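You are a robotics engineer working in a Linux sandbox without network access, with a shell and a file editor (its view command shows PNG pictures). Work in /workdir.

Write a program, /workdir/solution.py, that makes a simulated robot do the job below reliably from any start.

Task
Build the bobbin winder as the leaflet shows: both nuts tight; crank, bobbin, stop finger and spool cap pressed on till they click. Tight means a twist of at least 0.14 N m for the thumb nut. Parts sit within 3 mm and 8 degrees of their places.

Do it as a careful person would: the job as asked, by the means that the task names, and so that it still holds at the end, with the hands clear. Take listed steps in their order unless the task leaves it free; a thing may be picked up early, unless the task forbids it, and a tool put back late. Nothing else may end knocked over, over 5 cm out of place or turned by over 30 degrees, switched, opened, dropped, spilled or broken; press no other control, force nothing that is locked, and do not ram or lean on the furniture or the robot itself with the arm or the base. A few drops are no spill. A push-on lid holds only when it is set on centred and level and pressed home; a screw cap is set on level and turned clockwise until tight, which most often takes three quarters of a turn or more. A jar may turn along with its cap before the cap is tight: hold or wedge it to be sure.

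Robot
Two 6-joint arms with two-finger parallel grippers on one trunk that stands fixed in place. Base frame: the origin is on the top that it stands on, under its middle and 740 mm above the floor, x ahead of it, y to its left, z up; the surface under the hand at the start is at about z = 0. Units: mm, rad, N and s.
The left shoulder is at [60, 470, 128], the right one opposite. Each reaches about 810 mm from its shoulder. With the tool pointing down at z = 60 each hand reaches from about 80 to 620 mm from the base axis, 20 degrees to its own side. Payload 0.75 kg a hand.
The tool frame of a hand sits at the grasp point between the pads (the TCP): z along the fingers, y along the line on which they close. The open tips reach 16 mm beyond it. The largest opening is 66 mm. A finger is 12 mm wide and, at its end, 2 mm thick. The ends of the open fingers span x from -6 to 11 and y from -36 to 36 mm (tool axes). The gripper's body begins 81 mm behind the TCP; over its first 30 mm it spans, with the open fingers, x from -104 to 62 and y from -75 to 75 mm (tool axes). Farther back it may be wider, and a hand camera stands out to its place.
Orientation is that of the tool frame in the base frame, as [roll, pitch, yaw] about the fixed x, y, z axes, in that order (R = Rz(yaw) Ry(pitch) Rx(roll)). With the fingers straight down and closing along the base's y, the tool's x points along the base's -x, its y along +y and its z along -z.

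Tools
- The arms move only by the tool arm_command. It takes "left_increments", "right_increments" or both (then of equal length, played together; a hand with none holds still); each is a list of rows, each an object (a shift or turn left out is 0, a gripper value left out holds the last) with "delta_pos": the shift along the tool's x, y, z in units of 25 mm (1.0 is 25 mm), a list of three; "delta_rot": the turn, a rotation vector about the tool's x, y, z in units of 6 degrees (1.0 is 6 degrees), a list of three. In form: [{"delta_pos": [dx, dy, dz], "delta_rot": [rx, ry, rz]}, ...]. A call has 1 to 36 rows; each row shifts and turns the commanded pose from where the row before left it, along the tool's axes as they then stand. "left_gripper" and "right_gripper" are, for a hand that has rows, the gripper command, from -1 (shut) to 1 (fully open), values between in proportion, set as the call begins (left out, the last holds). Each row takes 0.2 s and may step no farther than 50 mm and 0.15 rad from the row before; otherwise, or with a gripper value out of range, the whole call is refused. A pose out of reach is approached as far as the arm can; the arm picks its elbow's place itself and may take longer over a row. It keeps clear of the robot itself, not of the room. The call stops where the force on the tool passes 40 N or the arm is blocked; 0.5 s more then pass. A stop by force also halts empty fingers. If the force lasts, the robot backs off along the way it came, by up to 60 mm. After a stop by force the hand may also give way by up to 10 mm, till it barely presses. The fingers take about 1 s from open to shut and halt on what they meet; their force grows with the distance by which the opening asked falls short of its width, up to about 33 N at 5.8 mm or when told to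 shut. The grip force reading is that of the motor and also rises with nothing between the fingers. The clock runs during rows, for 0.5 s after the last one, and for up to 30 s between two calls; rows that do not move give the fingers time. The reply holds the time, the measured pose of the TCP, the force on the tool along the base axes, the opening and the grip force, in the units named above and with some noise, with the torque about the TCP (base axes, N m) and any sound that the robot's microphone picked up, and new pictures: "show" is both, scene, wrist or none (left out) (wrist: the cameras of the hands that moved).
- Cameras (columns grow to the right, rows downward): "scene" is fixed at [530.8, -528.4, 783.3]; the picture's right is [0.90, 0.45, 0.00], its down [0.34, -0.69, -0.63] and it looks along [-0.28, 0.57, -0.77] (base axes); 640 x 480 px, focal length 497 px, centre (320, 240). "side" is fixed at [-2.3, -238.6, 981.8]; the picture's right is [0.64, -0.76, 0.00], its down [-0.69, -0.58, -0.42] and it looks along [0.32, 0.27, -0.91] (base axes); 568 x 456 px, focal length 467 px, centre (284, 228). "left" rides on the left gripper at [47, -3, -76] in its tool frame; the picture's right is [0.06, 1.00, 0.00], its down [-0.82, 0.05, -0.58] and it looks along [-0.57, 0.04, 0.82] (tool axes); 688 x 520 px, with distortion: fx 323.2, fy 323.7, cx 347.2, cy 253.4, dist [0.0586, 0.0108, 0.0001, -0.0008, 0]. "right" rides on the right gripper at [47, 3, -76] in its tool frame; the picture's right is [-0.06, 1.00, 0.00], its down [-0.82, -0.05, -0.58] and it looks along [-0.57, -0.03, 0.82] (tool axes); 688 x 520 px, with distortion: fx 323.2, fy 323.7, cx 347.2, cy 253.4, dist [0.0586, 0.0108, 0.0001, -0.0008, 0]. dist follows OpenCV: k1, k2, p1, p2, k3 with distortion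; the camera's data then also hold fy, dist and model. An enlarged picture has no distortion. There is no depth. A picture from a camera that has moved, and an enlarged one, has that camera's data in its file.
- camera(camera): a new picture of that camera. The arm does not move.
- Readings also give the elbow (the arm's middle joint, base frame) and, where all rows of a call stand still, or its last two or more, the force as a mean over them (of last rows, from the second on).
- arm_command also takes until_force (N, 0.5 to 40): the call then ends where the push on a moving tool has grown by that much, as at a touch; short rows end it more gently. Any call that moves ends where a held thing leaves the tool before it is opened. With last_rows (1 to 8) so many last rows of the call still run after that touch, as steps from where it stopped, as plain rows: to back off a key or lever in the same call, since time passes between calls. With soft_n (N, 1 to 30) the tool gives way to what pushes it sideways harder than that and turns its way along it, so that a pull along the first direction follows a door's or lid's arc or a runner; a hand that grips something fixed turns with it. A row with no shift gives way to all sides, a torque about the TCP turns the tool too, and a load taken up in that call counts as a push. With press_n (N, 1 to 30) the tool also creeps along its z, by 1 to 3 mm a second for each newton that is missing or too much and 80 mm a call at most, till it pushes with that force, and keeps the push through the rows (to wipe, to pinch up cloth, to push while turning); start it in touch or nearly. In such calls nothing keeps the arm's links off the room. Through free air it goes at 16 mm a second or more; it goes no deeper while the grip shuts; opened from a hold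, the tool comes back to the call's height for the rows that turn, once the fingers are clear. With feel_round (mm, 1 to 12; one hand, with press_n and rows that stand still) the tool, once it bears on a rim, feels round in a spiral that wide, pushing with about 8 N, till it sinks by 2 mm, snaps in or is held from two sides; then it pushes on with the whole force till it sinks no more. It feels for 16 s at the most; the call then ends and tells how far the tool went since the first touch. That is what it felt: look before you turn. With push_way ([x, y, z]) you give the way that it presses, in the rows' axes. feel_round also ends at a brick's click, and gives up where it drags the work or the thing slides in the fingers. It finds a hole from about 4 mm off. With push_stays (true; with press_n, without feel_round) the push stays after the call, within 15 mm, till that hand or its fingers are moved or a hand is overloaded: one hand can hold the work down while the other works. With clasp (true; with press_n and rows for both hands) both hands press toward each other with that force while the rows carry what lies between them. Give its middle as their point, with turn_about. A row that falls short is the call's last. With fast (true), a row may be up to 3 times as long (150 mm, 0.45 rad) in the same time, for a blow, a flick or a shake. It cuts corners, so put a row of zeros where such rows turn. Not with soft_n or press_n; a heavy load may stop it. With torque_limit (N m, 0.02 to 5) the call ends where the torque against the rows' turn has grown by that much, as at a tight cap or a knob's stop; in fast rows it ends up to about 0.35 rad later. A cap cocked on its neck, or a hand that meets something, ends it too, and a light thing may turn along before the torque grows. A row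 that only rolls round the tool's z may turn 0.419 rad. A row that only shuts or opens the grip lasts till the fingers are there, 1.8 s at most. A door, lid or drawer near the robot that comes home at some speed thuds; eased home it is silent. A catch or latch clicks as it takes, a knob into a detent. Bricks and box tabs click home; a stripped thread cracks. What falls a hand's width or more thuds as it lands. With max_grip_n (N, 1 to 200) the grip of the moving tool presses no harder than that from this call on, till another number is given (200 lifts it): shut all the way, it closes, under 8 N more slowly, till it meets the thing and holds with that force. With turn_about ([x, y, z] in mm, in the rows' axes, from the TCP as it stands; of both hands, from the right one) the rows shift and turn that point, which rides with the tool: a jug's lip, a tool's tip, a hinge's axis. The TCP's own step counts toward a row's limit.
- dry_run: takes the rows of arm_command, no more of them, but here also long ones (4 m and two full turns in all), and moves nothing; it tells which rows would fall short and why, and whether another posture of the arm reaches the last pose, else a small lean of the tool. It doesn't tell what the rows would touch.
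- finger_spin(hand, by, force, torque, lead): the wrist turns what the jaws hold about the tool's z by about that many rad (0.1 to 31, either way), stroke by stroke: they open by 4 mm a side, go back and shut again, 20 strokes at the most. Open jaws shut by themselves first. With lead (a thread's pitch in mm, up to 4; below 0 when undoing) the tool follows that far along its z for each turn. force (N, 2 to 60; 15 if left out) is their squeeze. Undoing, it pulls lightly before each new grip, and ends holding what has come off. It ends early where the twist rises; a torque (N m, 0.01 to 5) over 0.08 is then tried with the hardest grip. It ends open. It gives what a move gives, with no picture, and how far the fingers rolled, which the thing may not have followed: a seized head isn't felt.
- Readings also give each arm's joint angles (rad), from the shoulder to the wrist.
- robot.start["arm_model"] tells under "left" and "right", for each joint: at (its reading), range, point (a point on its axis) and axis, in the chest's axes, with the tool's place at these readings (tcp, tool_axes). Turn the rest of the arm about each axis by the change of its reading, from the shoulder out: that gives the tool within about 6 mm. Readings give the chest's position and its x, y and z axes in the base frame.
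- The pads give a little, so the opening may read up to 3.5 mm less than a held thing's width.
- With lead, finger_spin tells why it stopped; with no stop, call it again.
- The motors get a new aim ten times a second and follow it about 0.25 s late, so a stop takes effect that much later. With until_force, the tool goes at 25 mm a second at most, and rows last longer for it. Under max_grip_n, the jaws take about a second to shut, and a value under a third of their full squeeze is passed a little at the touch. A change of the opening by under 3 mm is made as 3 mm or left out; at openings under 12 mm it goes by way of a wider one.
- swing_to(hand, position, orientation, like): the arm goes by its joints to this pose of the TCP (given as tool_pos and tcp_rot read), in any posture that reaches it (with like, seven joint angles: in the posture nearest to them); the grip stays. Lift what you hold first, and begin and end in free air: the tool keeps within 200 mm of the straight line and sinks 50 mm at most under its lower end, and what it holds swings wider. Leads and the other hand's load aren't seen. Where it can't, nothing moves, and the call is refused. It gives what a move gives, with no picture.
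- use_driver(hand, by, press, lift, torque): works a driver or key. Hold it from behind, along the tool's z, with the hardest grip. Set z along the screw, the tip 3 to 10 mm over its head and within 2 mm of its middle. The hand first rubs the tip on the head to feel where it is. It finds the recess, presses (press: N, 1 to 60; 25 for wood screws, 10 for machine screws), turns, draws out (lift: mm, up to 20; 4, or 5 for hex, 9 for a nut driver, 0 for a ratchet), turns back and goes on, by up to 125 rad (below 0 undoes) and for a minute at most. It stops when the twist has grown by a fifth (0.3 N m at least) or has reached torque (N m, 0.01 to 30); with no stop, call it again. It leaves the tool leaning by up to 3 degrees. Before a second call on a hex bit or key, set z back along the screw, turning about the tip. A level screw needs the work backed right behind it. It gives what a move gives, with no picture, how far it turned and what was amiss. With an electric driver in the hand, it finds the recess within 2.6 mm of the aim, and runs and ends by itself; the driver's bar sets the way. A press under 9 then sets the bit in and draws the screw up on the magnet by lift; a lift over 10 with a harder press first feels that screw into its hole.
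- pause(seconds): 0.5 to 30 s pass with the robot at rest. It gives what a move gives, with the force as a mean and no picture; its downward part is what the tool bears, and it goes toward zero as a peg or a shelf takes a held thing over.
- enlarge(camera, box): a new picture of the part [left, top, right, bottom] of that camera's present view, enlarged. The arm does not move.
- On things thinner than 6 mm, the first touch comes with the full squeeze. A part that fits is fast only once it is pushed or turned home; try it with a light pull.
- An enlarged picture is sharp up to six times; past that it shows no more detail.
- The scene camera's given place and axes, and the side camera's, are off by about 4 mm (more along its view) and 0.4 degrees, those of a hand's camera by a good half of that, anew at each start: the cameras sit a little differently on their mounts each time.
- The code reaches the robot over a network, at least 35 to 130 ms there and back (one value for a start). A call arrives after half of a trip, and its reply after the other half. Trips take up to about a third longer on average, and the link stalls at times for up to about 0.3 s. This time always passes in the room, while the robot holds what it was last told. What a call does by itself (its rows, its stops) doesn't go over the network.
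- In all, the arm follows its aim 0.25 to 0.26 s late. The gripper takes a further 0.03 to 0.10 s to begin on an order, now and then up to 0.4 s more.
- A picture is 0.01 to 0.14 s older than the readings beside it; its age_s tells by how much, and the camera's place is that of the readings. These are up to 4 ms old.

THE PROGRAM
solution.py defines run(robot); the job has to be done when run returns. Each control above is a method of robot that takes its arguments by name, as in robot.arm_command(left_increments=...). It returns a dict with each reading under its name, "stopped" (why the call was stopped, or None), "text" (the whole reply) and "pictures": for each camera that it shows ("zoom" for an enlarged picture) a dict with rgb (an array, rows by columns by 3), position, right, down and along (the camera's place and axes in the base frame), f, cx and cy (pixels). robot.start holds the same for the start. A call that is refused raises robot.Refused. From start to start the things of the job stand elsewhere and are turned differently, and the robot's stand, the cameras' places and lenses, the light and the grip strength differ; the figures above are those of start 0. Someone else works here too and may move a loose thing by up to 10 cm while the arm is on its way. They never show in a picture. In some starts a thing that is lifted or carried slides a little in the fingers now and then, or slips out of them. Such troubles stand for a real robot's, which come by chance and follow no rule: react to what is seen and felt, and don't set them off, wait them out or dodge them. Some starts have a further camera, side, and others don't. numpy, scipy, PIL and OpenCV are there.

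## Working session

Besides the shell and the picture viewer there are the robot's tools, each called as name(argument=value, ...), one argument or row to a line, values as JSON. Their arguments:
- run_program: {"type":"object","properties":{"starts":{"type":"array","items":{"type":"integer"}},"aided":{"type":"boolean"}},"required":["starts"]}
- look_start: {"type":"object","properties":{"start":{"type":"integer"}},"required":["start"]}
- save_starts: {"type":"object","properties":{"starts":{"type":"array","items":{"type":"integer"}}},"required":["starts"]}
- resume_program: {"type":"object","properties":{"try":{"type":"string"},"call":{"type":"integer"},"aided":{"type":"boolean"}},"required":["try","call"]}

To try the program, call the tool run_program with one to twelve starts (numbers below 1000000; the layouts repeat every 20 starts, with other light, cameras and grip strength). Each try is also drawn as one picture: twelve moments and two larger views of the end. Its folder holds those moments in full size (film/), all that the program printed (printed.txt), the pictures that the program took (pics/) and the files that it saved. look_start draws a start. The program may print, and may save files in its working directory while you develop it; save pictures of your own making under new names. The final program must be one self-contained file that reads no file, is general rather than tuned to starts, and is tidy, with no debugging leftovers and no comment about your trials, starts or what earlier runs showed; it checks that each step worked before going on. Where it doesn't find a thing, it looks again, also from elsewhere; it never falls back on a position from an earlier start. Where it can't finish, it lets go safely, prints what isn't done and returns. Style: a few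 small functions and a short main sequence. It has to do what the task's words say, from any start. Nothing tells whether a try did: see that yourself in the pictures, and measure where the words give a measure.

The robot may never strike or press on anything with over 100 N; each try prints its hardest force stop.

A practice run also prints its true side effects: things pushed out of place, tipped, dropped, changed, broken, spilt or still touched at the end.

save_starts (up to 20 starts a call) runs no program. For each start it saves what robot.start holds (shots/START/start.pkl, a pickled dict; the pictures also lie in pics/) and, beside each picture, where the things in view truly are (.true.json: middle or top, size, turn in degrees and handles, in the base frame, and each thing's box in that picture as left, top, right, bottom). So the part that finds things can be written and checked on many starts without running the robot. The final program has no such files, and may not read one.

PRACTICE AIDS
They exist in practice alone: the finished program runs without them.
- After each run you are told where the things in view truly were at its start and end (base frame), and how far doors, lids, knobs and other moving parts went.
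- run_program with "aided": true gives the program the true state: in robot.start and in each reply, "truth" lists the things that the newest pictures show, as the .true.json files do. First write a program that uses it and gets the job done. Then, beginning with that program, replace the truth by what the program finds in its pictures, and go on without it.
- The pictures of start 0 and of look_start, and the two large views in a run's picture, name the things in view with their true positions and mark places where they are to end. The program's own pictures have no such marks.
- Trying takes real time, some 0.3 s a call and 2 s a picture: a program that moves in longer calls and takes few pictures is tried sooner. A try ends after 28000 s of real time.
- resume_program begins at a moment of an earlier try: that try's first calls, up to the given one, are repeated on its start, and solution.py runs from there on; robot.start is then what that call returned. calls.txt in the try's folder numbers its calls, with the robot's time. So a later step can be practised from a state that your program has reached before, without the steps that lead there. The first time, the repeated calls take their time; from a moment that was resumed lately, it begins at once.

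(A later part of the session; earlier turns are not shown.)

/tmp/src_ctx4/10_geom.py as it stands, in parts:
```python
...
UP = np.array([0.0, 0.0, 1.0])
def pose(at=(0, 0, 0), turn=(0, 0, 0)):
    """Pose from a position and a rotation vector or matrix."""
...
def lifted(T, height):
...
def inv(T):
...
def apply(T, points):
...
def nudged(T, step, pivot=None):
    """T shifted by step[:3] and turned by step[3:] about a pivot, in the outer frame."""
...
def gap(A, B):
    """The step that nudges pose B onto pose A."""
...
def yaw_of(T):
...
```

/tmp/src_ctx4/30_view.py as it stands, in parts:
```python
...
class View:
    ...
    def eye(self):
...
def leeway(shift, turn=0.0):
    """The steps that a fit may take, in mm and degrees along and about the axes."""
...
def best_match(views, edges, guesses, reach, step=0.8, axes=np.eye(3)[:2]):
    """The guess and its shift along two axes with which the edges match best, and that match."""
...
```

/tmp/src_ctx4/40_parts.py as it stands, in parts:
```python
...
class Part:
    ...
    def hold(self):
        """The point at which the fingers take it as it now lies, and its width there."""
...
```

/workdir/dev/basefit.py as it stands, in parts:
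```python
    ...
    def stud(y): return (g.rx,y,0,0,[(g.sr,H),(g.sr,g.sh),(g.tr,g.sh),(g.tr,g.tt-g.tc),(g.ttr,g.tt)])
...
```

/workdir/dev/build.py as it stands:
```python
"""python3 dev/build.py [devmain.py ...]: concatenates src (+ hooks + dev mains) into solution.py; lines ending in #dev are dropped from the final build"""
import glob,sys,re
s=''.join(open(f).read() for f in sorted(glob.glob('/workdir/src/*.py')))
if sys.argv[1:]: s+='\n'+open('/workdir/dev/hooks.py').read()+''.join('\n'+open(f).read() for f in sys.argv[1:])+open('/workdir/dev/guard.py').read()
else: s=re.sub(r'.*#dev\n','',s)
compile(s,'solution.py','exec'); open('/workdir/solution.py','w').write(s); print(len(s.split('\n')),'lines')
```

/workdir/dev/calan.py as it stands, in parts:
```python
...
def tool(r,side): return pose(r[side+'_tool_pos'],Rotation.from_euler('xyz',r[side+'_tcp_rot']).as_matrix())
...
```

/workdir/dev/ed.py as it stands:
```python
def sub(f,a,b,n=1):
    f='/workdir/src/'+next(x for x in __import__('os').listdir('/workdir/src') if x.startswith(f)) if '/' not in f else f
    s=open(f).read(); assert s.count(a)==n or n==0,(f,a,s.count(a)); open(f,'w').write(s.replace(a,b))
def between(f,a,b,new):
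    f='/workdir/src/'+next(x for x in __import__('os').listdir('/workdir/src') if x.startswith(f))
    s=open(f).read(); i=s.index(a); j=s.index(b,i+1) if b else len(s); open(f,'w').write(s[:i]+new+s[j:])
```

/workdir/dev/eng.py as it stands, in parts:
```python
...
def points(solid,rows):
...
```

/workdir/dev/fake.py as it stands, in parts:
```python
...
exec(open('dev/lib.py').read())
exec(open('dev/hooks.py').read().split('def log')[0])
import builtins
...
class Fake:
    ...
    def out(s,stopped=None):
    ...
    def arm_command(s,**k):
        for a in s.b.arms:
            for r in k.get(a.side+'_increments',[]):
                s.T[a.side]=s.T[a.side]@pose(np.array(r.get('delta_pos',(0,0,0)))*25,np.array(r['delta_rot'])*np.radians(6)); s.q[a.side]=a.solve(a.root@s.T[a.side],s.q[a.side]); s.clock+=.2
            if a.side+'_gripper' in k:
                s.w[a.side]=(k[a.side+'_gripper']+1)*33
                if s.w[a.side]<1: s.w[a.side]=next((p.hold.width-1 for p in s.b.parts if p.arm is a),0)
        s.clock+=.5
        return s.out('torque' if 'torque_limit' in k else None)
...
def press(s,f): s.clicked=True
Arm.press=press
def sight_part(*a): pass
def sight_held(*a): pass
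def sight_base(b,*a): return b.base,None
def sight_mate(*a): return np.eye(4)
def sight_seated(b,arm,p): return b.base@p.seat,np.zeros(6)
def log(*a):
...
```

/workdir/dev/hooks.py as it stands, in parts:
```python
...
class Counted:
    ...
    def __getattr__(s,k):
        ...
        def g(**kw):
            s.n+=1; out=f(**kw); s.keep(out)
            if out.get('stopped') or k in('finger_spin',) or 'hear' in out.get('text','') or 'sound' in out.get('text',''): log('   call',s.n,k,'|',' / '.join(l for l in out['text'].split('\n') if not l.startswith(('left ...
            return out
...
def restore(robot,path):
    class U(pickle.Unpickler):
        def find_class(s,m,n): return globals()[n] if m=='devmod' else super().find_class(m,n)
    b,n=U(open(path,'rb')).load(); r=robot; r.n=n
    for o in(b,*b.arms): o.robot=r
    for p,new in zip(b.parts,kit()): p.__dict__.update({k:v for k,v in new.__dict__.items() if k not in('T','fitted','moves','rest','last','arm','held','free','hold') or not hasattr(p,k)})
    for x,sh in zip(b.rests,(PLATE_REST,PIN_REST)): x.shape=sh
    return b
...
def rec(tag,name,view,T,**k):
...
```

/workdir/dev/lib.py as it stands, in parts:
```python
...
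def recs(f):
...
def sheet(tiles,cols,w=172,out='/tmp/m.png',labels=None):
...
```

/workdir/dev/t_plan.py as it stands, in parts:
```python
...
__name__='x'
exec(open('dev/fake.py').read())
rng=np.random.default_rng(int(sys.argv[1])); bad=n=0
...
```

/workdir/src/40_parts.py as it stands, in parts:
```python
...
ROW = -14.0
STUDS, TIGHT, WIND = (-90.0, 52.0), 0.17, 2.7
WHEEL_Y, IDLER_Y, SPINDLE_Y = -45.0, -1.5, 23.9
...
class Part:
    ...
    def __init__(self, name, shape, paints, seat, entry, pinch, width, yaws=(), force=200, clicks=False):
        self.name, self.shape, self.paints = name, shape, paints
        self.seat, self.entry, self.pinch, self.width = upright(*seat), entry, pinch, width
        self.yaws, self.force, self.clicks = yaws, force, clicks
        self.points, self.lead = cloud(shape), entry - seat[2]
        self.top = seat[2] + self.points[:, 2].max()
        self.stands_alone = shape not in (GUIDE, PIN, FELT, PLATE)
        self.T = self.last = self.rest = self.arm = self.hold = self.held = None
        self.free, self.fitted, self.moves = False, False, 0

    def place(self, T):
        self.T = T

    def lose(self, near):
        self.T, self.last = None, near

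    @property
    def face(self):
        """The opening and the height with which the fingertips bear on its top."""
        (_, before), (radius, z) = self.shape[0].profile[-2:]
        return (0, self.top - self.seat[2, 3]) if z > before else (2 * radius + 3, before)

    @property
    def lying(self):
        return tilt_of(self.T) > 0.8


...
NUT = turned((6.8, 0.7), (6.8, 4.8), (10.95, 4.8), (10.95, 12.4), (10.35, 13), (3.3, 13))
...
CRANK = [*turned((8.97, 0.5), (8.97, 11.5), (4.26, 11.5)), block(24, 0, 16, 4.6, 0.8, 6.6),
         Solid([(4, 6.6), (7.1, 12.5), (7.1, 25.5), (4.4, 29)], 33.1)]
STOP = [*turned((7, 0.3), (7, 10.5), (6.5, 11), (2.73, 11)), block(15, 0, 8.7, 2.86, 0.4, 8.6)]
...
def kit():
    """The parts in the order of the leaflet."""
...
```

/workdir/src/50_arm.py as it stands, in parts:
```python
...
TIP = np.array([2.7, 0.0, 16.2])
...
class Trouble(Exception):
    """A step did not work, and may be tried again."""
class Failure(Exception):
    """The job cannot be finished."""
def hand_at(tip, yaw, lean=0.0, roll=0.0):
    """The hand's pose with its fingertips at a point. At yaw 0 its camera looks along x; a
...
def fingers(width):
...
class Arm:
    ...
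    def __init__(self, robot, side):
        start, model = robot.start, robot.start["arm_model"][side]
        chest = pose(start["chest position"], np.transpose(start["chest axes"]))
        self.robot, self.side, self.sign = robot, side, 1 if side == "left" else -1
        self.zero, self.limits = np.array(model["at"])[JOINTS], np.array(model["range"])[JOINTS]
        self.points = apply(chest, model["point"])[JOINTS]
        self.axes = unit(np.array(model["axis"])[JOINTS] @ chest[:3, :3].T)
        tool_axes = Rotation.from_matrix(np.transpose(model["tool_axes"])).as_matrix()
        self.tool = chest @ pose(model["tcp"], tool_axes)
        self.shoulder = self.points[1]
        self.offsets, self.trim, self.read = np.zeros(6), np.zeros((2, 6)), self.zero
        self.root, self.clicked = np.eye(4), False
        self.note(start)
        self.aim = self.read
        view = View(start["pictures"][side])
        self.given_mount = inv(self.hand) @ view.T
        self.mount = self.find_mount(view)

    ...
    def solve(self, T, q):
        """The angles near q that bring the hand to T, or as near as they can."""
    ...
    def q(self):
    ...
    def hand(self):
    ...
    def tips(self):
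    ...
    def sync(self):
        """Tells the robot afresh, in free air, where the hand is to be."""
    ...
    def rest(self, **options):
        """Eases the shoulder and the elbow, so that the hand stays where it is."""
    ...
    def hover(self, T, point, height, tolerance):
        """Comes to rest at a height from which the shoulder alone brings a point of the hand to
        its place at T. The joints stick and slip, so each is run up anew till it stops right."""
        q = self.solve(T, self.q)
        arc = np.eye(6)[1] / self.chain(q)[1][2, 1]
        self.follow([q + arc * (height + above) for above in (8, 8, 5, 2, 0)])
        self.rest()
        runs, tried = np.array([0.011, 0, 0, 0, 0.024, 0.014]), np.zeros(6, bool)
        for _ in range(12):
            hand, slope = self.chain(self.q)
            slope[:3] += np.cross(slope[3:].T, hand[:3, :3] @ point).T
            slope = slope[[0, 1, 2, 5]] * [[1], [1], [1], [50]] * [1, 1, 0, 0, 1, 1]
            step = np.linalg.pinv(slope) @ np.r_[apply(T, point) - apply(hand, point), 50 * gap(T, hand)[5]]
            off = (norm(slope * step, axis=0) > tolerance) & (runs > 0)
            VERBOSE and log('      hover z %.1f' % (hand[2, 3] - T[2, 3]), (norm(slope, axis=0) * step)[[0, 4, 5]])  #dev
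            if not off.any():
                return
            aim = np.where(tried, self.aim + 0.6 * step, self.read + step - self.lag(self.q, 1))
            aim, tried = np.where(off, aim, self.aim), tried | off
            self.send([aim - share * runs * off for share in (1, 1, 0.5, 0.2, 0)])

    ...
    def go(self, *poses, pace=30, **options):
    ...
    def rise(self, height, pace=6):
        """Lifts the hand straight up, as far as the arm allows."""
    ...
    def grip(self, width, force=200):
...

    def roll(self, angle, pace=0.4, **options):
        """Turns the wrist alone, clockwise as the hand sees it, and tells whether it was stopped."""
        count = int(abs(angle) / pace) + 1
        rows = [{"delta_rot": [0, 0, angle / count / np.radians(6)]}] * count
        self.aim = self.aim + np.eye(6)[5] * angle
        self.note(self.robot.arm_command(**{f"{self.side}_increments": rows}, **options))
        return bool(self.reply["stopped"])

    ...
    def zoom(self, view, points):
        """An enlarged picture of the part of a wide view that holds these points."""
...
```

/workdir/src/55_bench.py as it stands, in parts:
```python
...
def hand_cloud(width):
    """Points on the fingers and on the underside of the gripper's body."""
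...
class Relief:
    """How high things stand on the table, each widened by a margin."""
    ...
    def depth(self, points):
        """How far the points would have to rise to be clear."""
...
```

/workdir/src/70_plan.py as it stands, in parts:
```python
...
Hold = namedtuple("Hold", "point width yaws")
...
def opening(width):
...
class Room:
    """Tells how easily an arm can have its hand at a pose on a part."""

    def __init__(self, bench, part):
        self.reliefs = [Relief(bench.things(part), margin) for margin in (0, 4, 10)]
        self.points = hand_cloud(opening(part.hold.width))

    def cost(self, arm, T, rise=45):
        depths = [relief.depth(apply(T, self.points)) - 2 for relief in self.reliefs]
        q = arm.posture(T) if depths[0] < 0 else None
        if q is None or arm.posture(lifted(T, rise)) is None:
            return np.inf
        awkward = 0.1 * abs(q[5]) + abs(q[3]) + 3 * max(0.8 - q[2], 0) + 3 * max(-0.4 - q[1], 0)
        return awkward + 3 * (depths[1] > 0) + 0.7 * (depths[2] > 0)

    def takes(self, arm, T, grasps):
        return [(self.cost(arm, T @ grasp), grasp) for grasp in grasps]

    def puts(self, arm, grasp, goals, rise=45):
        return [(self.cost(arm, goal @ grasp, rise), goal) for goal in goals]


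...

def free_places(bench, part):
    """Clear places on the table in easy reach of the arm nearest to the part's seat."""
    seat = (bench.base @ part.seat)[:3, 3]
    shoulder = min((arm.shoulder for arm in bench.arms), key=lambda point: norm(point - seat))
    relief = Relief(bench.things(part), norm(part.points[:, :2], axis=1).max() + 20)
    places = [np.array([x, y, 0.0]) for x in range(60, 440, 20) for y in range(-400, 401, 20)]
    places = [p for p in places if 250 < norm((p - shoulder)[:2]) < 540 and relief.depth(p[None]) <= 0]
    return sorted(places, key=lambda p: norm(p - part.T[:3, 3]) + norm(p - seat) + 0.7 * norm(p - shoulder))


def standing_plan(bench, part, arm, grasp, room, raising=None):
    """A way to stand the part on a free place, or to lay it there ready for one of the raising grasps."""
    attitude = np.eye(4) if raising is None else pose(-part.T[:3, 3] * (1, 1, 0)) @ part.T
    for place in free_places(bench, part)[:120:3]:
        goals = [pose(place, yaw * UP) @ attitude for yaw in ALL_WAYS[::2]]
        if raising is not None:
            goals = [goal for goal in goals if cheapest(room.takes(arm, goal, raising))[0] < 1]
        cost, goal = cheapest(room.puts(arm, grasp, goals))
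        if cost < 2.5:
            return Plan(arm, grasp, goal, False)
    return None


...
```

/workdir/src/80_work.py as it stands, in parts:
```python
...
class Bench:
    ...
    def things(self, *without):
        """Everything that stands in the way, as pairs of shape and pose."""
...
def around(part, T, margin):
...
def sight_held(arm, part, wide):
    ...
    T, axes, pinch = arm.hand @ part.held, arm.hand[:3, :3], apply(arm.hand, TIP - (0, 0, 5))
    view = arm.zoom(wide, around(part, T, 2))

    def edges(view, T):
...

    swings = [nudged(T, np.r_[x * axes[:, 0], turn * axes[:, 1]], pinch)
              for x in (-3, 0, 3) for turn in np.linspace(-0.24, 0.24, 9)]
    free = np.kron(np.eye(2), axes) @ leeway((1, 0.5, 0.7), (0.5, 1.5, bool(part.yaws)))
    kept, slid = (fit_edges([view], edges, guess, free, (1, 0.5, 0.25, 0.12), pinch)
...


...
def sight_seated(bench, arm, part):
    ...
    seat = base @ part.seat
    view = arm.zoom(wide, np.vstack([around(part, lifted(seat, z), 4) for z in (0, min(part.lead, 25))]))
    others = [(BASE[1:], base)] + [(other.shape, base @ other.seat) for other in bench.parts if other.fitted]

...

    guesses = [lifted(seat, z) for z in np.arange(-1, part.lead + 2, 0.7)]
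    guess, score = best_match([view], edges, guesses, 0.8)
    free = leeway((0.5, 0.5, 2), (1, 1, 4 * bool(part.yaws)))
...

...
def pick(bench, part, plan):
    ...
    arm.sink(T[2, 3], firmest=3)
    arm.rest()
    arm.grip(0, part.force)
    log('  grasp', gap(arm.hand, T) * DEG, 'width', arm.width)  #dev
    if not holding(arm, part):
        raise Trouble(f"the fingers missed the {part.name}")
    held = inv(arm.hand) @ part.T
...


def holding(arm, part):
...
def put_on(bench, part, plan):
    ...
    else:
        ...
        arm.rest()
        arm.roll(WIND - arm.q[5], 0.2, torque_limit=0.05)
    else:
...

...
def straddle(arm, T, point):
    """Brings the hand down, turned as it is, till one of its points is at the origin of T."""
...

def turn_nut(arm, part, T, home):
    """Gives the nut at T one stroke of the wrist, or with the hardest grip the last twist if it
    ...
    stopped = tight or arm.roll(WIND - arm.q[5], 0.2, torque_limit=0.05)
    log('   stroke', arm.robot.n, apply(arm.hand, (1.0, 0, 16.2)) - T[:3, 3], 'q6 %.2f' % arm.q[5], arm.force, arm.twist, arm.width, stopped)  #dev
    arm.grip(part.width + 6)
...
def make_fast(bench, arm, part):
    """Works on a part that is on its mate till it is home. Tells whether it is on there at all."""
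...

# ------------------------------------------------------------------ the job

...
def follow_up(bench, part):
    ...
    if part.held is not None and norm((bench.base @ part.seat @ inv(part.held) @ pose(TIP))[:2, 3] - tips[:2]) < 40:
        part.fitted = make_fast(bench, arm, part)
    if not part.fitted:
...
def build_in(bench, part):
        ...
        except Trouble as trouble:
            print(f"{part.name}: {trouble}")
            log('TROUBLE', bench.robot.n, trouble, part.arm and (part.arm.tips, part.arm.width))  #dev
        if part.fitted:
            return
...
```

```bash
cd /workdir; export OMP_NUM_THREADS=1; cat > dev/pics.py <<'E'
"""pics.py run cols width from to kinds: sheet of a run's overlays"""
exec(open('dev/lib.py').read())
tiles=[];lab=[]
for spec in sys.argv[3:]:
    s,a,b,*kinds=spec.split(':'); d=sorted(_g.glob(f'runs/*_start{s}'))[-1] if '_' not in s else 'runs/'+s
    for f in sorted(_g.glob(d+'/*.jpg')):
        n,k=os.path.basename(f)[:-4].split('_')
        if int(a)<=int(n)<=int(b) and (not kinds or k in kinds): tiles.append(cv2.imread(f)); lab.append(f'{s} {n} {k}')
sheet(tiles,int(sys.argv[1]),int(sys.argv[2]),labels=lab)
E
python3 dev/seg.py 40 9 | grep -v base;python3 dev/seg.py 40 8 | grep -v base; python3 dev/pics.py 3 440 44:909:959:held:insp 45:1299:1343:held:insp
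```

```text
CHECKPOINT 8 951 clock 1420.7 09:27:24 cpu 117
PLAN stop finger right 951 seated yaw 19 0 lean -0
 seen 956 [-0.21 1.27 1.61 -0.18 -0.23 -0.44] score 0.79 share 0.79
 grasp [-0.21 0.48 -0.76 -0.1 -0.09 -0.12] width 12.8
 held 967 [-0.1 -0.05 0.26 0.28 0.41 -0.44] tilt 1.0 share 0.86 0.86 pinch [2.51 -0.03 10.7 ]
 engage True 973 [-1.07 -0.02 -5.15 -0.17 0.38 -0.13] F [-0.4 -2.1 3. ] w 12.8
 down lead 8.0 974 [-0.63 0.61 -5.83 -0.12 0.21 -0.01] F [-0.6 -2.4 12.2] w 12.8
 inspect 982 [-0.54 0.23 2.72 3.49 -2.33 5.81] score 0.64 share 0.79
 press z 62.2 [-0.2 -0.4 11.4] [0.39 -7.58 -2.04 5.05 -2.81 -1.17] 7.7
 press z 62.2 [-1.7 -1. 14.1] [0.92 -16.89 -10. 5.18 -1.23 0.19] 7.7
 call 994 1477.5 / heard: snap
 press z 61.4 [1.8 7.3 18.6] [1.09 -25.26 -14.1 7.68 -3.59 -1.58] 7.9
 inspect 1001 [-0.43 -0.12 1.25 0.24 -0.09 4.3 ] score 0.67 share 0.80
CHECKPOINT 9 1001 clock 1482.2 09:28:47 cpu 123
CHECKPOINT 7 838 clock 1254.0 09:24:22 cpu 106
PLAN crank right 838 [160. -240. 0.] yaw 271 210 lean 43
 seen 845 [-0.77 -0.39 0.6 2.38 -1.46 -0.22] score 0.65 share 0.73
 grasp [6.93 0.61 8. 3.81 0.83 -0.29] width 11.7
 held 863 [0.07 -1.63 -2.73 1.69 -4.34 0.12] tilt 4.6 share 0.61 0.58 pinch [-3.59 -1.23 16.08]
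 call 866 1303.0 / stopped in row 5 (right hand): the held thing left the tool
TROUBLE 866 stopped in row 5 (right hand): the held thing left the tool
 found crank 0.63 [163.55 -279.11 8.58] tilt 87
PLAN crank right 874 [160. -240. 0.] yaw 114 210 lean 43
 seen 879 [-0.7 1.02 -0.19 -2.55 -1.61 -0.32] score 0.64 share 0.69
 grasp [-1.72 0.81 1.76 0.13 0.15 -0.36] width 13.2
 held 891 [-0.14 -1.01 -0.58 0.98 -1. -1.76] tilt 2.3 share 0.73 0.73 pinch [3.55 -0.38 15.36]
 set down [0.54 0.61 -0.72 -0.58 0.08 0.18] [-3.1 -5.8 18.9]
PLAN crank right 900 seated yaw 120 90 lean -0
 seen 905 [0.85 0.86 -0.43 -0.52 -0.49 -0.43] score 0.68 share 0.62
 grasp [-0.16 0.2 -0.27 0.19 -0.14 0.71] width 16.7
 held 917 [0.23 -0.14 0.21 0.23 -0.02 -1.33] tilt 0.6 share 0.61 0.61 pinch [3.21 -0.13 11.14]
 mate drive wheel [-0.5 -0.67 0. ] share 0.67
 engage True 924 [-0.33 -0.98 -5.25 -0.46 -0.14 0.16] F [0.3 -0.3 3.3] w 16.7
 down lead 8.0 925 [0.49 -0.28 -7.59 -0.06 -0.08 0.03] F [0.4 2.4 9.7] w 16.7
 inspect 933 [-0.65 -0.09 0.73 -0.41 -1.07 -0.02] score 0.62 share 0.66
 press z 70.5 [1.3 -0.7 16.9] [-2.32 -16.93 -3.07 0.36 -0.82 0.59] 11.9
 press z 70.3 [-2.3 -6. 16.9] [-0.4 -25.18 -9.33 -3.96 1.24 4.81] 11.9
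 call 944 1415.1 / heard: snap
 press z 69.4 [2.6 6.1 29.4] [-0.61 -33.26 -13.14 -3.51 0.23 4.96] 11.9
 inspect 951 [-0.68 -0.45 -0.28 -0.54 -0.96 -0.11] score 0.59 share 0.67
CHECKPOINT 8 951 clock 1420.7 09:27:24 cpu 117
```

View /tmp/m.png

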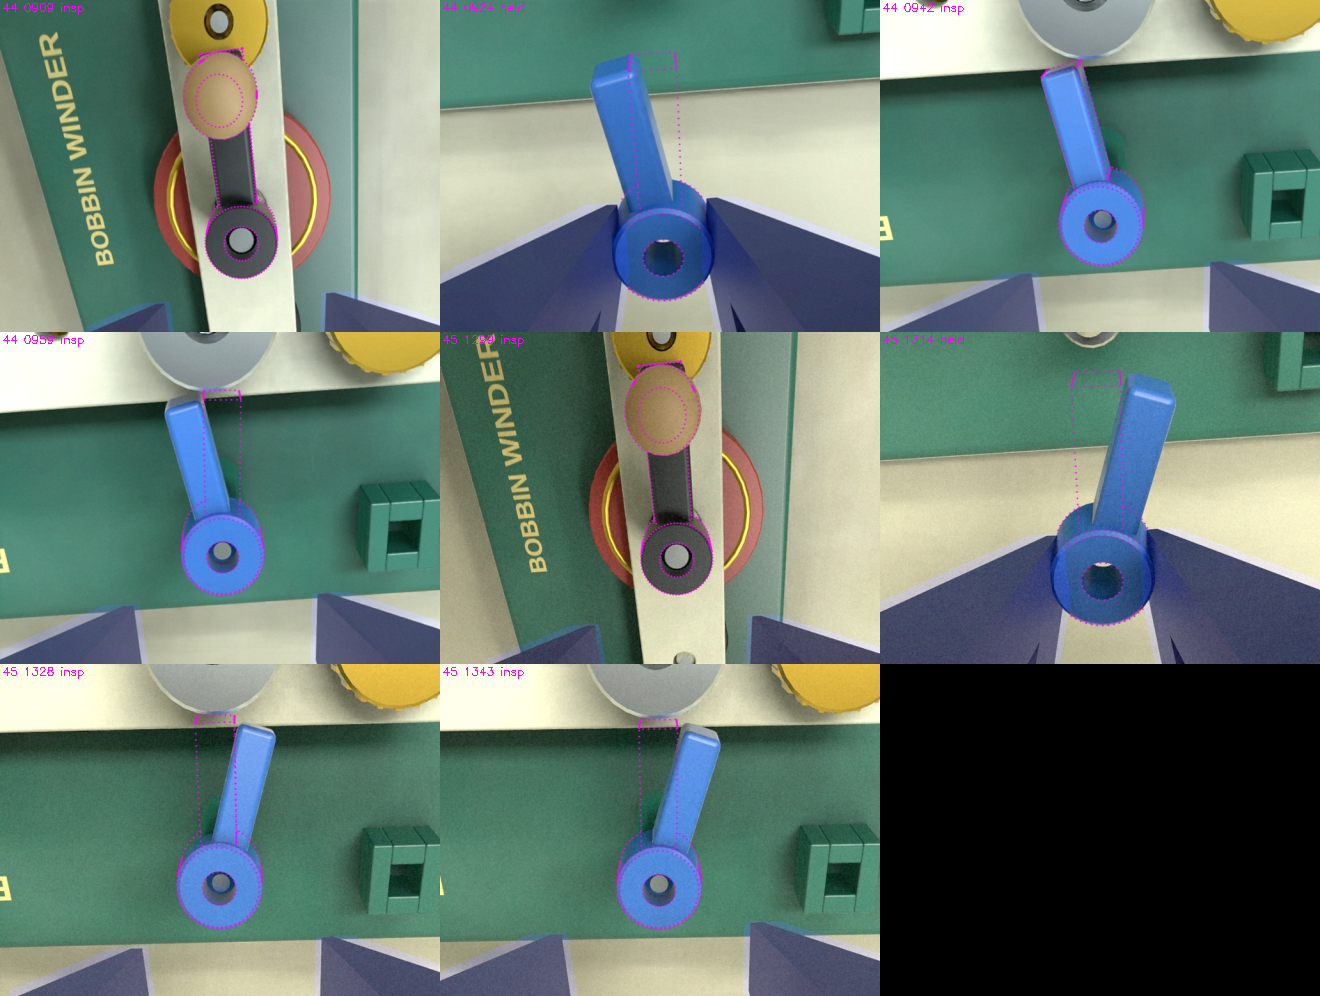

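```bash
cd /workdir; python3 dev/seg.py 45 5 | grep -v ' base\|call' | cut -c1-120 | awk '/inspect/{printf "z %s sh %s |", $5, $NF; next} {print}'; python3 dev/seg.py 45 4 | cut -c1-130
```

```text
CHECKPOINT 4 297 clock 441.0 09:04:13 cpu 88
PLAN thumb nut right 297 seated yaw 30 60 lean -0
 seen 302 [1.43 1.08 -1.43 -0.1 0.11 0. ] score 0.85 share 0.78
 grasp [-1.22 -0.19 -0.37 -0.32 0.33 0.04] width 20.5
 held 314 [0.07 -0.01 0.72 0.22 0.86 0.01] tilt 1.4 share 0.88 0.88 pinch [0.39 0.02 11.55]
 engage True 332 [-0.92 -1.29 -3.44 -0.61 0.68 0.05] F [-1.1 -3.1 6.2] w 20.3
z 7.22 sh 0.86 | stroke 353 [-0.94 -3.68 5.4 ] q6 2.69 [0.8 -2.3 1.1] 0.07 20.7 False
z 6.84 sh 0.83 | stroke 368 [1.34 -0.67 5.38] q6 2.70 [-0.5 -2.6 -1.2] 0.06 20.7 False
z 5.33 sh 0.82 | stroke 389 [-2.67 1.07 4.73] q6 -1.79 [0.7 0.4 4.6] -0.06 20.7 True
z 5. sh 0.83 | tighten 409 [0.01, 0.1, 0.08, 0.08, 0.09, 0.09] 20.7
 stroke 411 [1.37 -3.26 5.16] q6 1.75 [0.6 2.8 3.4] -0.05 20.7 True
z 4.65 sh 0.82 | tighten 432 [0.02, 0.01, -0.02, 0.08, 0.02, 0.07] 20.3
 stroke 434 [1.31 -2.76 4.87] q6 1.68 [0.6 1.9 1.5] -0.09 20.3 True
z 4.52 sh 0.82 | tighten 455 [0.12, 0.01, 0.11, 0.07, 0.07, 0.1] 20.5
 stroke 457 [0.8 -3.21 3.86] q6 1.83 [1.2 2.3 4. ] -0.1 20.5 True
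z 4.23 sh 0.82 | tighten 477 [0.03, 0.0, 0.05, 0.05, 0.06, 0.03] 20.7
 stroke 479 [1.79 -3.5 4.36] q6 1.62 [0.4 -0.3 1. ] -0.05 20.7 True
z 3.82 sh 0.83 | tighten 500 [0.05, 0.01, 0.06, 0.08, 0.07, 0.07] 20.5
 stroke 502 [0.6 -2.47 5.27] q6 1.74 [-0.1 1.3 1.8] -0.12 20.5 True
z 3.57 sh 0.82 | tighten 522 [0.07, 0.01, 0.05, 0.02, 0.03, 0.01] 20.3
 stroke 524 [1.9 -2.58 5.32] q6 1.34 [0.2 1.5 1.5] -0.07 20.3 True
z 3.27 sh 0.83 | tighten 544 [0.1, 0.06, 0.04, 0.03, 0.04, 0.03] 20.7
 stroke 546 [2.53 -1.91 5.17] q6 1.21 [0.8 2.8 1.4] -0.08 20.7 True
z 3.09 sh 0.82 | tighten 567 [0.05, 0.04, 0.05, 0.06, 0.08, 0.06] 20.3
 stroke 569 [2.64 -1.39 5.8 ] q6 1.18 [0.1 0.8 2.1] -0.03 20.3 True
z 3.03 sh 0.82 | tighten 590 [0.05, 0.03, 0.1, -0.03, 0.01, 0.14] 20.5
 stroke 592 [1.24 -2.86 5.36] q6 1.67 [0.7 0.2 0.3] -0.09 20.5 True
z 2.85 sh 0.82 | tighten 612 [0.07, 0.03, 0.05, 0.07, 0.02, 0.09] 20.5
 stroke 614 [1.26 -2.86 5.28] q6 1.65 [0.2 -0.4 0.9] -0.07 20.7 True
z 2.58 sh 0.83 | tighten 635 [0.07, 0.05, 0.05, 0.03, 0.14, 0.11] 20.7
 stroke 637 [2.19 -3.87 4.55] q6 1.68 [1. 0.7 0.4] -0.08 20.7 True
z 2.39 sh 0.82 | tighten 658 [0.02, 0.04, 0.12, 0.05, 0.08, 0.05] 20.7
 stroke 660 [0.82 -2.31 4.43] q6 1.63 [0.3 1. 0.5] -0.08 20.7 True
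z 1.9 sh 0.82 | tighten 681 [0.04, 0.08, 0.09, 0.03, 0.1, 0.04] 20.7
 stroke 683 [1.04 -3.03 5.2 ] q6 1.67 [1. 1.7 0.4] -0.1 20.7 True
z 1.84 sh 0.82 | tighten 704 [0.05, 0.04, 0.03, 0.12, 0.15, 0.1] 20.5
 stroke 706 [2.76 -0.67 5.87] q6 0.91 [-0.2 1. 1.6] -0.03 20.5 True
z 1.54 sh 0.82 | tighten 727 [0.02, 0.04, 0.05, 0.06, 0.12, 0.07] 20.7
 stroke 729 [2.34 -3.12 5.48] q6 1.64 [0.2 0.5 1.3] -0.05 20.7 True
z 1.44 sh 0.83 | tighten 750 [0.04, 0.05, 0.08, 0.06, 0.06, 0.1] 20.5
 stroke 752 [2.05 -0.11 4.16] q6 0.66 [2.2 1.4 1.7] -0.27 20.5 True
z 1.06 sh 0.81 | tighten 774 [0.14, 0.28, 0.27, 0.32, 0.46, 0.38] 20.5
 stroke 775 [2.73 1.75 6.3 ] q6 0.38 [1.7 -3.9 -5.8] 0.27 20.5 True
z 1.24 sh 0.81 |CHECKPOINT 5 781 clock 1080.0 09:21:35 cpu 117
CHECKPOINT 3 242 clock 364.4 09:02:56 cpu 76
 found bridge rest 0.51 [449.49 -48.02 -1.65] tilt 0
PLAN bridge plate right 267 seated yaw 79 90 lean -0
 seen 272 [-0.75 1.65 1.87 -0.17 -0.05 -0.13] score 0.91 share 0.89
 grasp [-3.13 -1.96 -4.97 -0.25 0.68 -0.2 ] width 27.2
 held 282 [1.16 0.02 -0.33 -0.01 0.13 0.34] tilt 0.3 share 0.87 0.87 pinch [1.27 0.08 5.89]
 base 283 [0.13 2.09 -0.34 0.27 0.15 0.21] share 0.77
 engage True 288 [-1.11 0.15 -4.25 -0.21 0.02 0.69] F [-0.1 -1.8 2.3] w 27.2
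 down lead 23.6 289 [-0.3 0.13 -21.26 0.14 0.36 -0.22] F [-0.2 2.2 17.8] w 27.2
 base 296 [-0.44 -0.14 0.31 0.18 -0.39 -0.2 ] share 0.79
 inspect 297 [0.48 0.19 0.14 -0.21 -0.28 -0.08] score 0.83 share 0.89
CHECKPOINT 4 297 clock 441.0 09:04:13 cpu 88
```

```bash
cd /workdir; for s in 40 41 42 43 44 45; do echo -n "$s: "; grep '  found' runs/031_start$s/log.txt | sed 's/ \[.*//; s/  found //' | awk '$NF<0.66' | xargs; grep -A3 'tighten' runs/031_start$s/log.txt | grep -B3 -A0 'inspect' | awk '/tighten/{t=$0} /inspect/{gsub(/[\[\]]/," "); print t, "z", $5}' | tail -n 40 | grep ' 0\.[2-9]' ; done; grep -h 'engage\|felt ' runs/031_start4*/log.txt | awk '{print $1,$2}' | sort | uniq -c
```

```text
40: crank 0.58 bobbin 0.64 rubber tyre 0.62 spindle 0.62 idler hub 0.63 crank 0.63
   tighten 468 [0.12, 0.19, 0.21, 0.28, 0.32, 0.34] 20.7 z 0.83
   tighten 768 [0.33, 0.38, 0.25, 0.26, 0.21, 0.17] 20.7 z 1.12
41: bobbin 0.58 crank 0.56
   tighten 485 [0.08, 0.13, 0.21, 0.26, 0.31, 0.33] 20.6 z 0.88
42: crank 0.63 bridge rest 0.56 idler hub 0.64 spindle 0.57
   tighten 586 [0.22, 0.3, 0.36, 0.38, 0.33, 0.26] 20.7 z 1.76
   tighten 797 [0.24, 0.25, 0.18, 0.1, 0.27, 0.3] 20.4 z 1.42
43: drive wheel 0.55 crank 0.53 bobbin 0.53 rubber tyre 0.60 spindle 0.53 crank 0.51
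   tighten 461 [0.14, 0.24, 0.29, 0.3, 0.19, 0.13] 20.5 z 1.7
   tighten 649 [0.18, 0.23, 0.14, 0.18, 0.24, 0.29] 20.3 z 1.53
44: crank 0.57 pin rest 0.55 bridge rest 0.51 bobbin 0.62
   tighten 478 [0.15, 0.21, 0.17, 0.09, 0.16, 0.31] 20.3 z 1.55
   tighten 736 [0.15, 0.24, 0.24, 0.16, 0.17, 0.23] 20.3 z 1.21
45: spindle 0.65 bobbin 0.57 bridge rest 0.51
   tighten 774 [0.14, 0.28, 0.27, 0.32, 0.46, 0.38] 20.5 z 1.24
   tighten 1115 [0.12, 0.14, 0.2, 0.27, 0.29, 0.28] 20.7 z 1.36
      3 PLAN felt
      3 engage False
     67 engage True
```

```bash
cd /workdir; export OMP_NUM_THREADS=1; python3 - <<'E'
exec(open('dev/ed.py').read())
# wrist sign
sub('50','''        self.shoulder = self.points[1]
''','''        self.shoulder, self.spin = self.points[1], np.sign(self.axes[5] @ self.tool[:3, 2])
''')
sub('50','''    def roll(self, angle, pace=0.4, **options):
        """Turns the wrist alone, clockwise as the hand sees it, and tells whether it was stopped."""
''','''    @property
    def wrist(self):
        """How far the wrist is turned clockwise, as the hand sees it."""
        return self.spin * self.q[5]

    def roll(self, angle, pace=0.4, **options):
        """Turns the wrist alone, and tells whether it was stopped."""
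''')
sub('50','np.eye(6)[5] * angle','np.eye(6)[5] * self.spin * angle')
sub('80','- arm.q[5]','- arm.wrist',0)
sub('80',"'q6 %.2f' % arm.q[5]","'q6 %.2f' % arm.wrist")
# hover
sub('50','''            step = np.linalg.pinv(slope) @ np.r_[apply(T, point) - apply(hand, point), 50 * gap(T, hand)[5]]
''','''            miss = np.r_[apply(T, point) - apply(hand, point), 50 * gap(T, hand)[5]]
            step = np.linalg.solve(slope.T @ slope + np.diag([400, 400, 1, 1, 900, 100]), slope.T @ miss)
            step *= min(1, 0.03 / max(np.abs(step).max(), 1e-9))
''')
sub('80','''    arm.rest()
    arm.grip(0, part.force)
''','''    arm.rest()
    if norm(arm.tips - apply(T, TIP)) > 6:
        raise Trouble(f"the fingers did not get to the {part.name}")
    arm.grip(0, part.force)
''')
# free places
between('70','def free_places','def standing_plan','''def free_places(bench, part, arm):
    """Clear places on the table in easy reach of this arm and of the one nearest to the part's seat."""
    seat = (bench.base @ part.seat)[:3, 3]
    shoulder = min((other.shoulder for other in bench.arms), key=lambda point: norm(point - seat))
    relief = Relief(bench.things(part), norm(part.points[:, :2], axis=1).max() + 20)
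    places = [np.array([x, y, 0.0]) for x in range(60, 440, 20) for y in range(-400, 401, 20)]
    places = [p for p in places if relief.depth(p[None]) <= 0
              and all(260 < norm((p - point)[:2]) < 550 for point in (shoulder, arm.shoulder))]
    return sorted(places, key=lambda p: norm(p - part.T[:3, 3]) + norm(p - seat) + 0.7 * norm(p - shoulder))


''')
sub('70','free_places(bench, part)[:120:3]','free_places(bench, part, arm)[:150:3]')
sub('70','''    """Tells how easily an arm can have its hand at a pose on a part."""
''','''    """Tells how easily an arm can have its hand at a pose on a part. After setbacks it judges
    with some caprice, so that other ways get their turn."""
''')
sub('70','''        self.points = hand_cloud(opening(part.hold.width))
''','''        self.points = hand_cloud(opening(part.hold.width))
        self.caprice, self.dice = min(0.6 * part.setbacks, 2.4), np.random.default_rng(part.setbacks)
''')
sub('70','return awkward + 3 * (depths[1] > 0) + 0.7 * (depths[2] > 0)','return awkward + 3 * (depths[1] > 0) + 0.7 * (depths[2] > 0) + self.caprice * self.dice.random()')
sub('40','self.free, self.fitted, self.moves = False, False, 0','self.free, self.fitted, self.moves, self.setbacks = False, False, 0, 0')
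sub('80','''            print(f"{part.name}: {trouble}")
''','''            print(f"{part.name}: {trouble}")
            part.setbacks += 1
''')
# spins
sub('80','''def sight_part(''','''def spun(part, T):
    """The poses that a part at T may take by rolling between the pads."""
    yaws = np.linspace(-0.6, 0.6, 31) if part.shape in (CRANK, STOP) else [0]
    return [nudged(T, np.r_[0, 0, 0, yaw * T[:3, 2]], apply(T, part.hold.point)) for yaw in yaws]


def sight_part(''')
sub('80','''    view = arm.zoom(wide, around(part, T, 2))
''','''    view = arm.zoom(wide, around(part, T, 2 + 5 * bool(part.yaws)))
''')
sub('80','''    swings = [nudged(T,''','''    T = best_match([view], edges, spun(part, T), 1.5 * (part.shape in (CRANK, STOP)), 0.5)[0]
    swings = [nudged(T,''')
sub('80','leeway((1, 0.5, 0.7), (0.5, 1.5, bool(part.yaws)))','leeway((1, 0.5, 0.7), 1.5 if part.yaws else (0.5, 1.5, 0))')
sub('80','''    guesses = [lifted(seat, z) for z in np.arange(-1, part.lead + 2, 0.7)]
''','''    guesses = [lifted(T, z) for T in spun(part, seat) for z in np.arange(-1, part.lead + 2, 0.7)]
''')
sub('80','''around(part, lifted(seat, z), 4)''','''around(part, lifted(seat, z), 4 + 3 * bool(part.yaws))''')
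between('80','def turn_nut(','# ------------------------------------------------------------------ the job','''def grip_nut(arm, part, T, offset, force):
    """Takes hold of the nut at T, with its axis so far off the middle of the pads."""
    level = hand_at((0, 0, 0), yaw_of(arm.hand) + np.pi)
    arm.go(pose(arm.hand[:3, 3], level[:3, :3]))
    straddle(arm, lifted(T, 5.7), TIP - (offset, 0, 0))
    arm.grip(0, force)
    if not holding(arm, part):
        raise Trouble("the fingers missed the nut")
    arm.rest()


def tighten(arm):
    """Turns slowly on till the pads slip, and gives the twist that it reached."""
    twists = []
    for _ in range(6):
        arm.roll(0.07, 0.025)
        twists.append(arm.twist)
    log('   tighten', arm.robot.n, twists, arm.width)  #dev
    arm.roll(-0.015)
    return sorted(twists)[-2]


def back_off(arm, part, width):
    """Lets go of a part on its mate and rises to where the camera sees it."""
    if abs(arm.width - part.width) < 3:
        arm.grip(width)
    arm.rise(part.top + 27 - arm.tips[2])
    if arm.width < part.width:
        arm.grip(width)


def screw_down(bench, arm, part):
    """Runs a nut down by strokes of the wrist and tightens it. Tells whether it is on its stud."""
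    stopped, proofs = False, 0
    for _ in range(24):
        back_off(arm, part, part.width + 6)
        arm.roll((0 if stopped else -WIND) - arm.wrist)
        arm.sync()
        seat, step = sight_seated(bench, arm, part)
        if step is None or proofs >= 2 and step[2] < 3:
            return step is not None
        low, T = step[2] < 2.7, lifted(seat, max(step[2] - 1, 0))
        if stopped and low:
            grip_nut(arm, part, T, 0, 200)
            twist = tighten(arm)
            proofs, stopped = proofs + sum(twist > level for level in TIGHT), twist > 0.13
        else:
            grip_nut(arm, part, T, 1.7, 15)
            stopped = arm.roll(WIND - arm.wrist, 0.2, torque_limit=0.05 if low else 0.1) and step[2] < 3.4
            log('   stroke', arm.robot.n, apply(arm.hand, (1.0, 0, 16.2)) - T[:3, 3], 'q6 %.2f' % arm.wrist, arm.force, arm.twist, arm.width, stopped)  #dev
    raise Failure(f"the {part.name} did not get tight")


def turn_back(arm, part, T, angle):
    """Turns a part that sits askew on its mate."""
    straddle(arm, lifted(T, part.pinch - 3), TIP)
    arm.grip(0, 15)
    arm.go(nudged(arm.hand, np.r_[0, 0, 0, -angle * UP], T[:3, 3]), free=False)
    log('   turned back', arm.robot.n, angle * 57.3, arm.width, arm.twist)  #dev
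    arm.rest()


def push_home(arm, part, T):
    """Presses the part at T down with the tips of the half shut fingers."""
    width, top = part.face
    arm.grip(width)
    straddle(arm, lifted(T, top), TIP + (np.clip(-30 * arm.hand[2, 0], -4, 4), 0, 0))
    arm.press(36 if part.clicks else 12)
    arm.rest()


def press_down(bench, arm, part):
    """Sees a part home on its mate. Tells whether it is on there at all."""
    for _ in range(7):
        back_off(arm, part, opening(part.width))
        arm.sync()
        seat, step = sight_seated(bench, arm, part)
        if step is None:
            return False
        T = lifted(seat, max(step[2], 0))
        if part.shape in (CRANK, STOP) and abs(step[5]) > (0.12 if arm.clicked else 0.07):
            turn_back(arm, part, T, step[5])
        elif step[2] > 2.2 or part.clicks and not arm.clicked:
            push_home(arm, part, T)
        else:
            return True
    raise Failure(f"the {part.name} did not go home")

''')
sub('80','part.fitted = make_fast(bench, arm, part)','part.fitted = (screw_down if part.shape is NUT else press_down)(bench, arm, part)')
sub('40','STUDS, TIGHT, WIND = (-90.0, 52.0), 0.17, 2.7','''STUDS, WIND = (-90.0, 52.0), 2.7
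TIGHT = 0.18, 0.22  # N m: a nut has to take the first twist twice, or the second once''')
sub('dev/hooks.py',"            if out.get('stopped') or","""            with open('trace.txt','a') as f: print(s.n,k,{a:(len(b) if a.endswith('ments') else b) for a,b in kw.items() if a not in('position','orientation','like','box')},*[x for h in('left','right') if h+'_increments' in kw or kw.get('hand')==h for x in(out[h+'_tool_pos'],out[h+'_joint angles'],out[h+'_ft_force'],out[h+'_ft_torque'],out[h+'_width'])],file=f)
            if out.get('stopped') or""")
sub('dev/hooks.py',"'free','hold')","'free','hold','setbacks')")
sub('dev/fake.py',"s.w[a.side]=next((p.hold.width-1","s.w[a.side]=next((p.hold.width-1")
E
grep -n "def holds" -B3 -A8 src/70_plan.py | head -5; python3 -W ignore dev/fake.py 1 2 | tail -20
cat > /tmp/a.py <<'E'
exec(open('dev/lib.py').read())
P={p.name:p for p in kit()}
class A: pass
class R: n=0
for s in(40,44,45):
  for tag,name,v,T,k in recs(f'runs/031_start{s}/rec.pkl'):
    if tag=='held' and name in('stop finger','crank'):
        p=P[name]; a=A(); a.hand=k['hand']; a.robot=R; a.zoom=lambda w,pts:v; p.held=inv(a.hand)@k['guess']; 
        hs=[Hold((33.1,0,19),14.2,0),Hold((0,0,7),14,0)]; p.hold=min(hs,key=lambda h:norm(apply(p.held,h.point)-TIP))
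        print(s,name,end=''); sight_held(a,p,v)
E
python3 -W ignore /tmp/a.py
```

```text
12-    return width + 11
13-
14-
15:def holds(part):
16-    """The ways in which the fingers can pinch a part as it now lies, the best first."""
layout 1 [266.37  30.73]
40 crank  held 0 [ 0.35 -1.96 -3.02  5.05 -3.22  1.3 ] tilt 4.6 share 0.65 0.62 pinch [-4.36 -1.03 17.95]
40 crank  held 0 [-0.12 -1.01 -0.63  1.12 -1.07 -1.74] tilt 2.5 share 0.73 0.73 pinch [ 3.56 -0.36 15.37]
40 crank  held 0 [ 0.35 -0.17  0.21  0.38  0.01 -1.35] tilt 0.5 share 0.61 0.60 pinch [ 3.21 -0.14 11.13]
40 stop finger  held 0 [-0.11 -0.13  0.24  0.68  0.4  -0.39] tilt 1.2 share 0.86 0.86 pinch [ 2.51 -0.05 10.69]
44 crank  held 0 [-1.61 -0.05 -0.46 -0.92 -0.27  0.44] tilt 88.2 share 0.60 0.58 pinch [ 2.59  0.1  15.44]
44 crank  held 0 [-0.57 -0.85 -0.55  0.88 -2.15 -0.78] tilt 2.4 share 0.71 0.71 pinch [ 1.59 -0.45 14.3 ]
44 crank  held 0 [-0.41  0.16 -0.18 -0.81 -1.48 -3.95] tilt 1.6 share 0.58 0.57 pinch [ 2.46  0.05 11.86]
44 crank  held 0 [ 0.02  0.03 -0.1  -0.17 -0.13 -0.16] tilt 0.1 share 0.60 0.60 pinch [ 2.46  0.02 11.82]
44 stop finger  held 0 [ -0.5   -0.01  -0.17  -0.55  -0.41 -11.32] tilt 0.4 share 0.83 0.83 pinch [ 3.59 -0.06 11.93]
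45 crank  held 0 [-0.37 -0.38 -0.53  3.04 -1.67 -0.29] tilt 86.1 share 0.75 0.74 pinch [ 2.  -0.2 13.8]
45 crank  held 0 [ 0.59  0.71 -0.44 -0.4  -0.43 -1.53] tilt 1.9 share 0.76 0.75 pinch [ 2.14  0.33 14.94]
45 crank  held 0 [ 0.48 -0.24 -0.03  1.3   1.16 -1.14] tilt 2.1 share 0.64 0.64 pinch [ 2.8  -0.1  10.53]
45 stop finger  held 0 [ 0.72 -0.06  0.2   0.57 -0.36 18.05] tilt 1.2 share 0.87 0.87 pinch [ 4.76 -0.01 12.  ]Traceback (most recent call last):
  File "/workdir/dev/fake.py", line 51, in <module>
    for p in b.parts: build_in(b,p)
                      ~~~~~~~~^^^^^
  File "/workdir/src/80_work.py", line 390, in build_in
    fetch(bench, part)
    ~~~~~^^^^^^^^^^^^^
  File "/workdir/src/80_work.py", line 358, in fetch
    (put_on if plan.seated else set_down)(bench, part, plan)
    ~~~~~~~~~~~~~~~~~~~~~~~~~~~~~~~~~~~~~^^^^^^^^^^^^^^^^^^^
  File "/workdir/src/80_work.py", line 241, in put_on
    arm.roll(WIND - arm.wrist, 0.2, torque_limit=0.05)
                    ^^^^^^^^^
  File "/workdir/src/50_arm.py", line 253, in wrist
    return self.spin * self.q[5]
           ^^^^^^^^^
AttributeError: 'Arm' object has no attribute 'spin'
```

```bash
cd /workdir; export OMP_NUM_THREADS=1; python3 - <<'E'
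exec(open('dev/ed.py').read())
sub('dev/lib.py','    return b\n','    for a in b.arms: a.spin=np.sign(a.axes[5]@a.tool[:3,2])\n    return b\n')
sub('dev/hooks.py','    return b\n','    for a in b.arms: a.spin=np.sign(a.axes[5]@a.tool[:3,2])\n    return b\n')
E
python3 -W ignore dev/fake.py 1 2 | tail -20;  python3 dev/build.py dev/m_none.py
```

```text
layout 1 [266.37  30.73]
    PLAN thumb nut right 168 [180.  60.   0.] yaw 46 75 lean -0
    PLAN bobbin right 245 seated yaw 209 270 lean 9
    PLAN crank right 279 [380. -80.   0.] yaw 262 150 lean 43
    PLAN spool cap right 453 [160.  60.   0.] yaw 34 75 lean -0
  calls 514 clock 656 cpu 21
layout 2 [ 231.26 -119.43]
    PLAN spindle left 66 [140. -60.   0.] yaw 306 285 lean -0
    PLAN bobbin left 243 seated yaw 294 285 lean 9
    PLAN crank right 276 [ 320. -360.    0.] yaw 120 240 lean 43
  calls 491 clock 624 cpu 20
1806 lines
```

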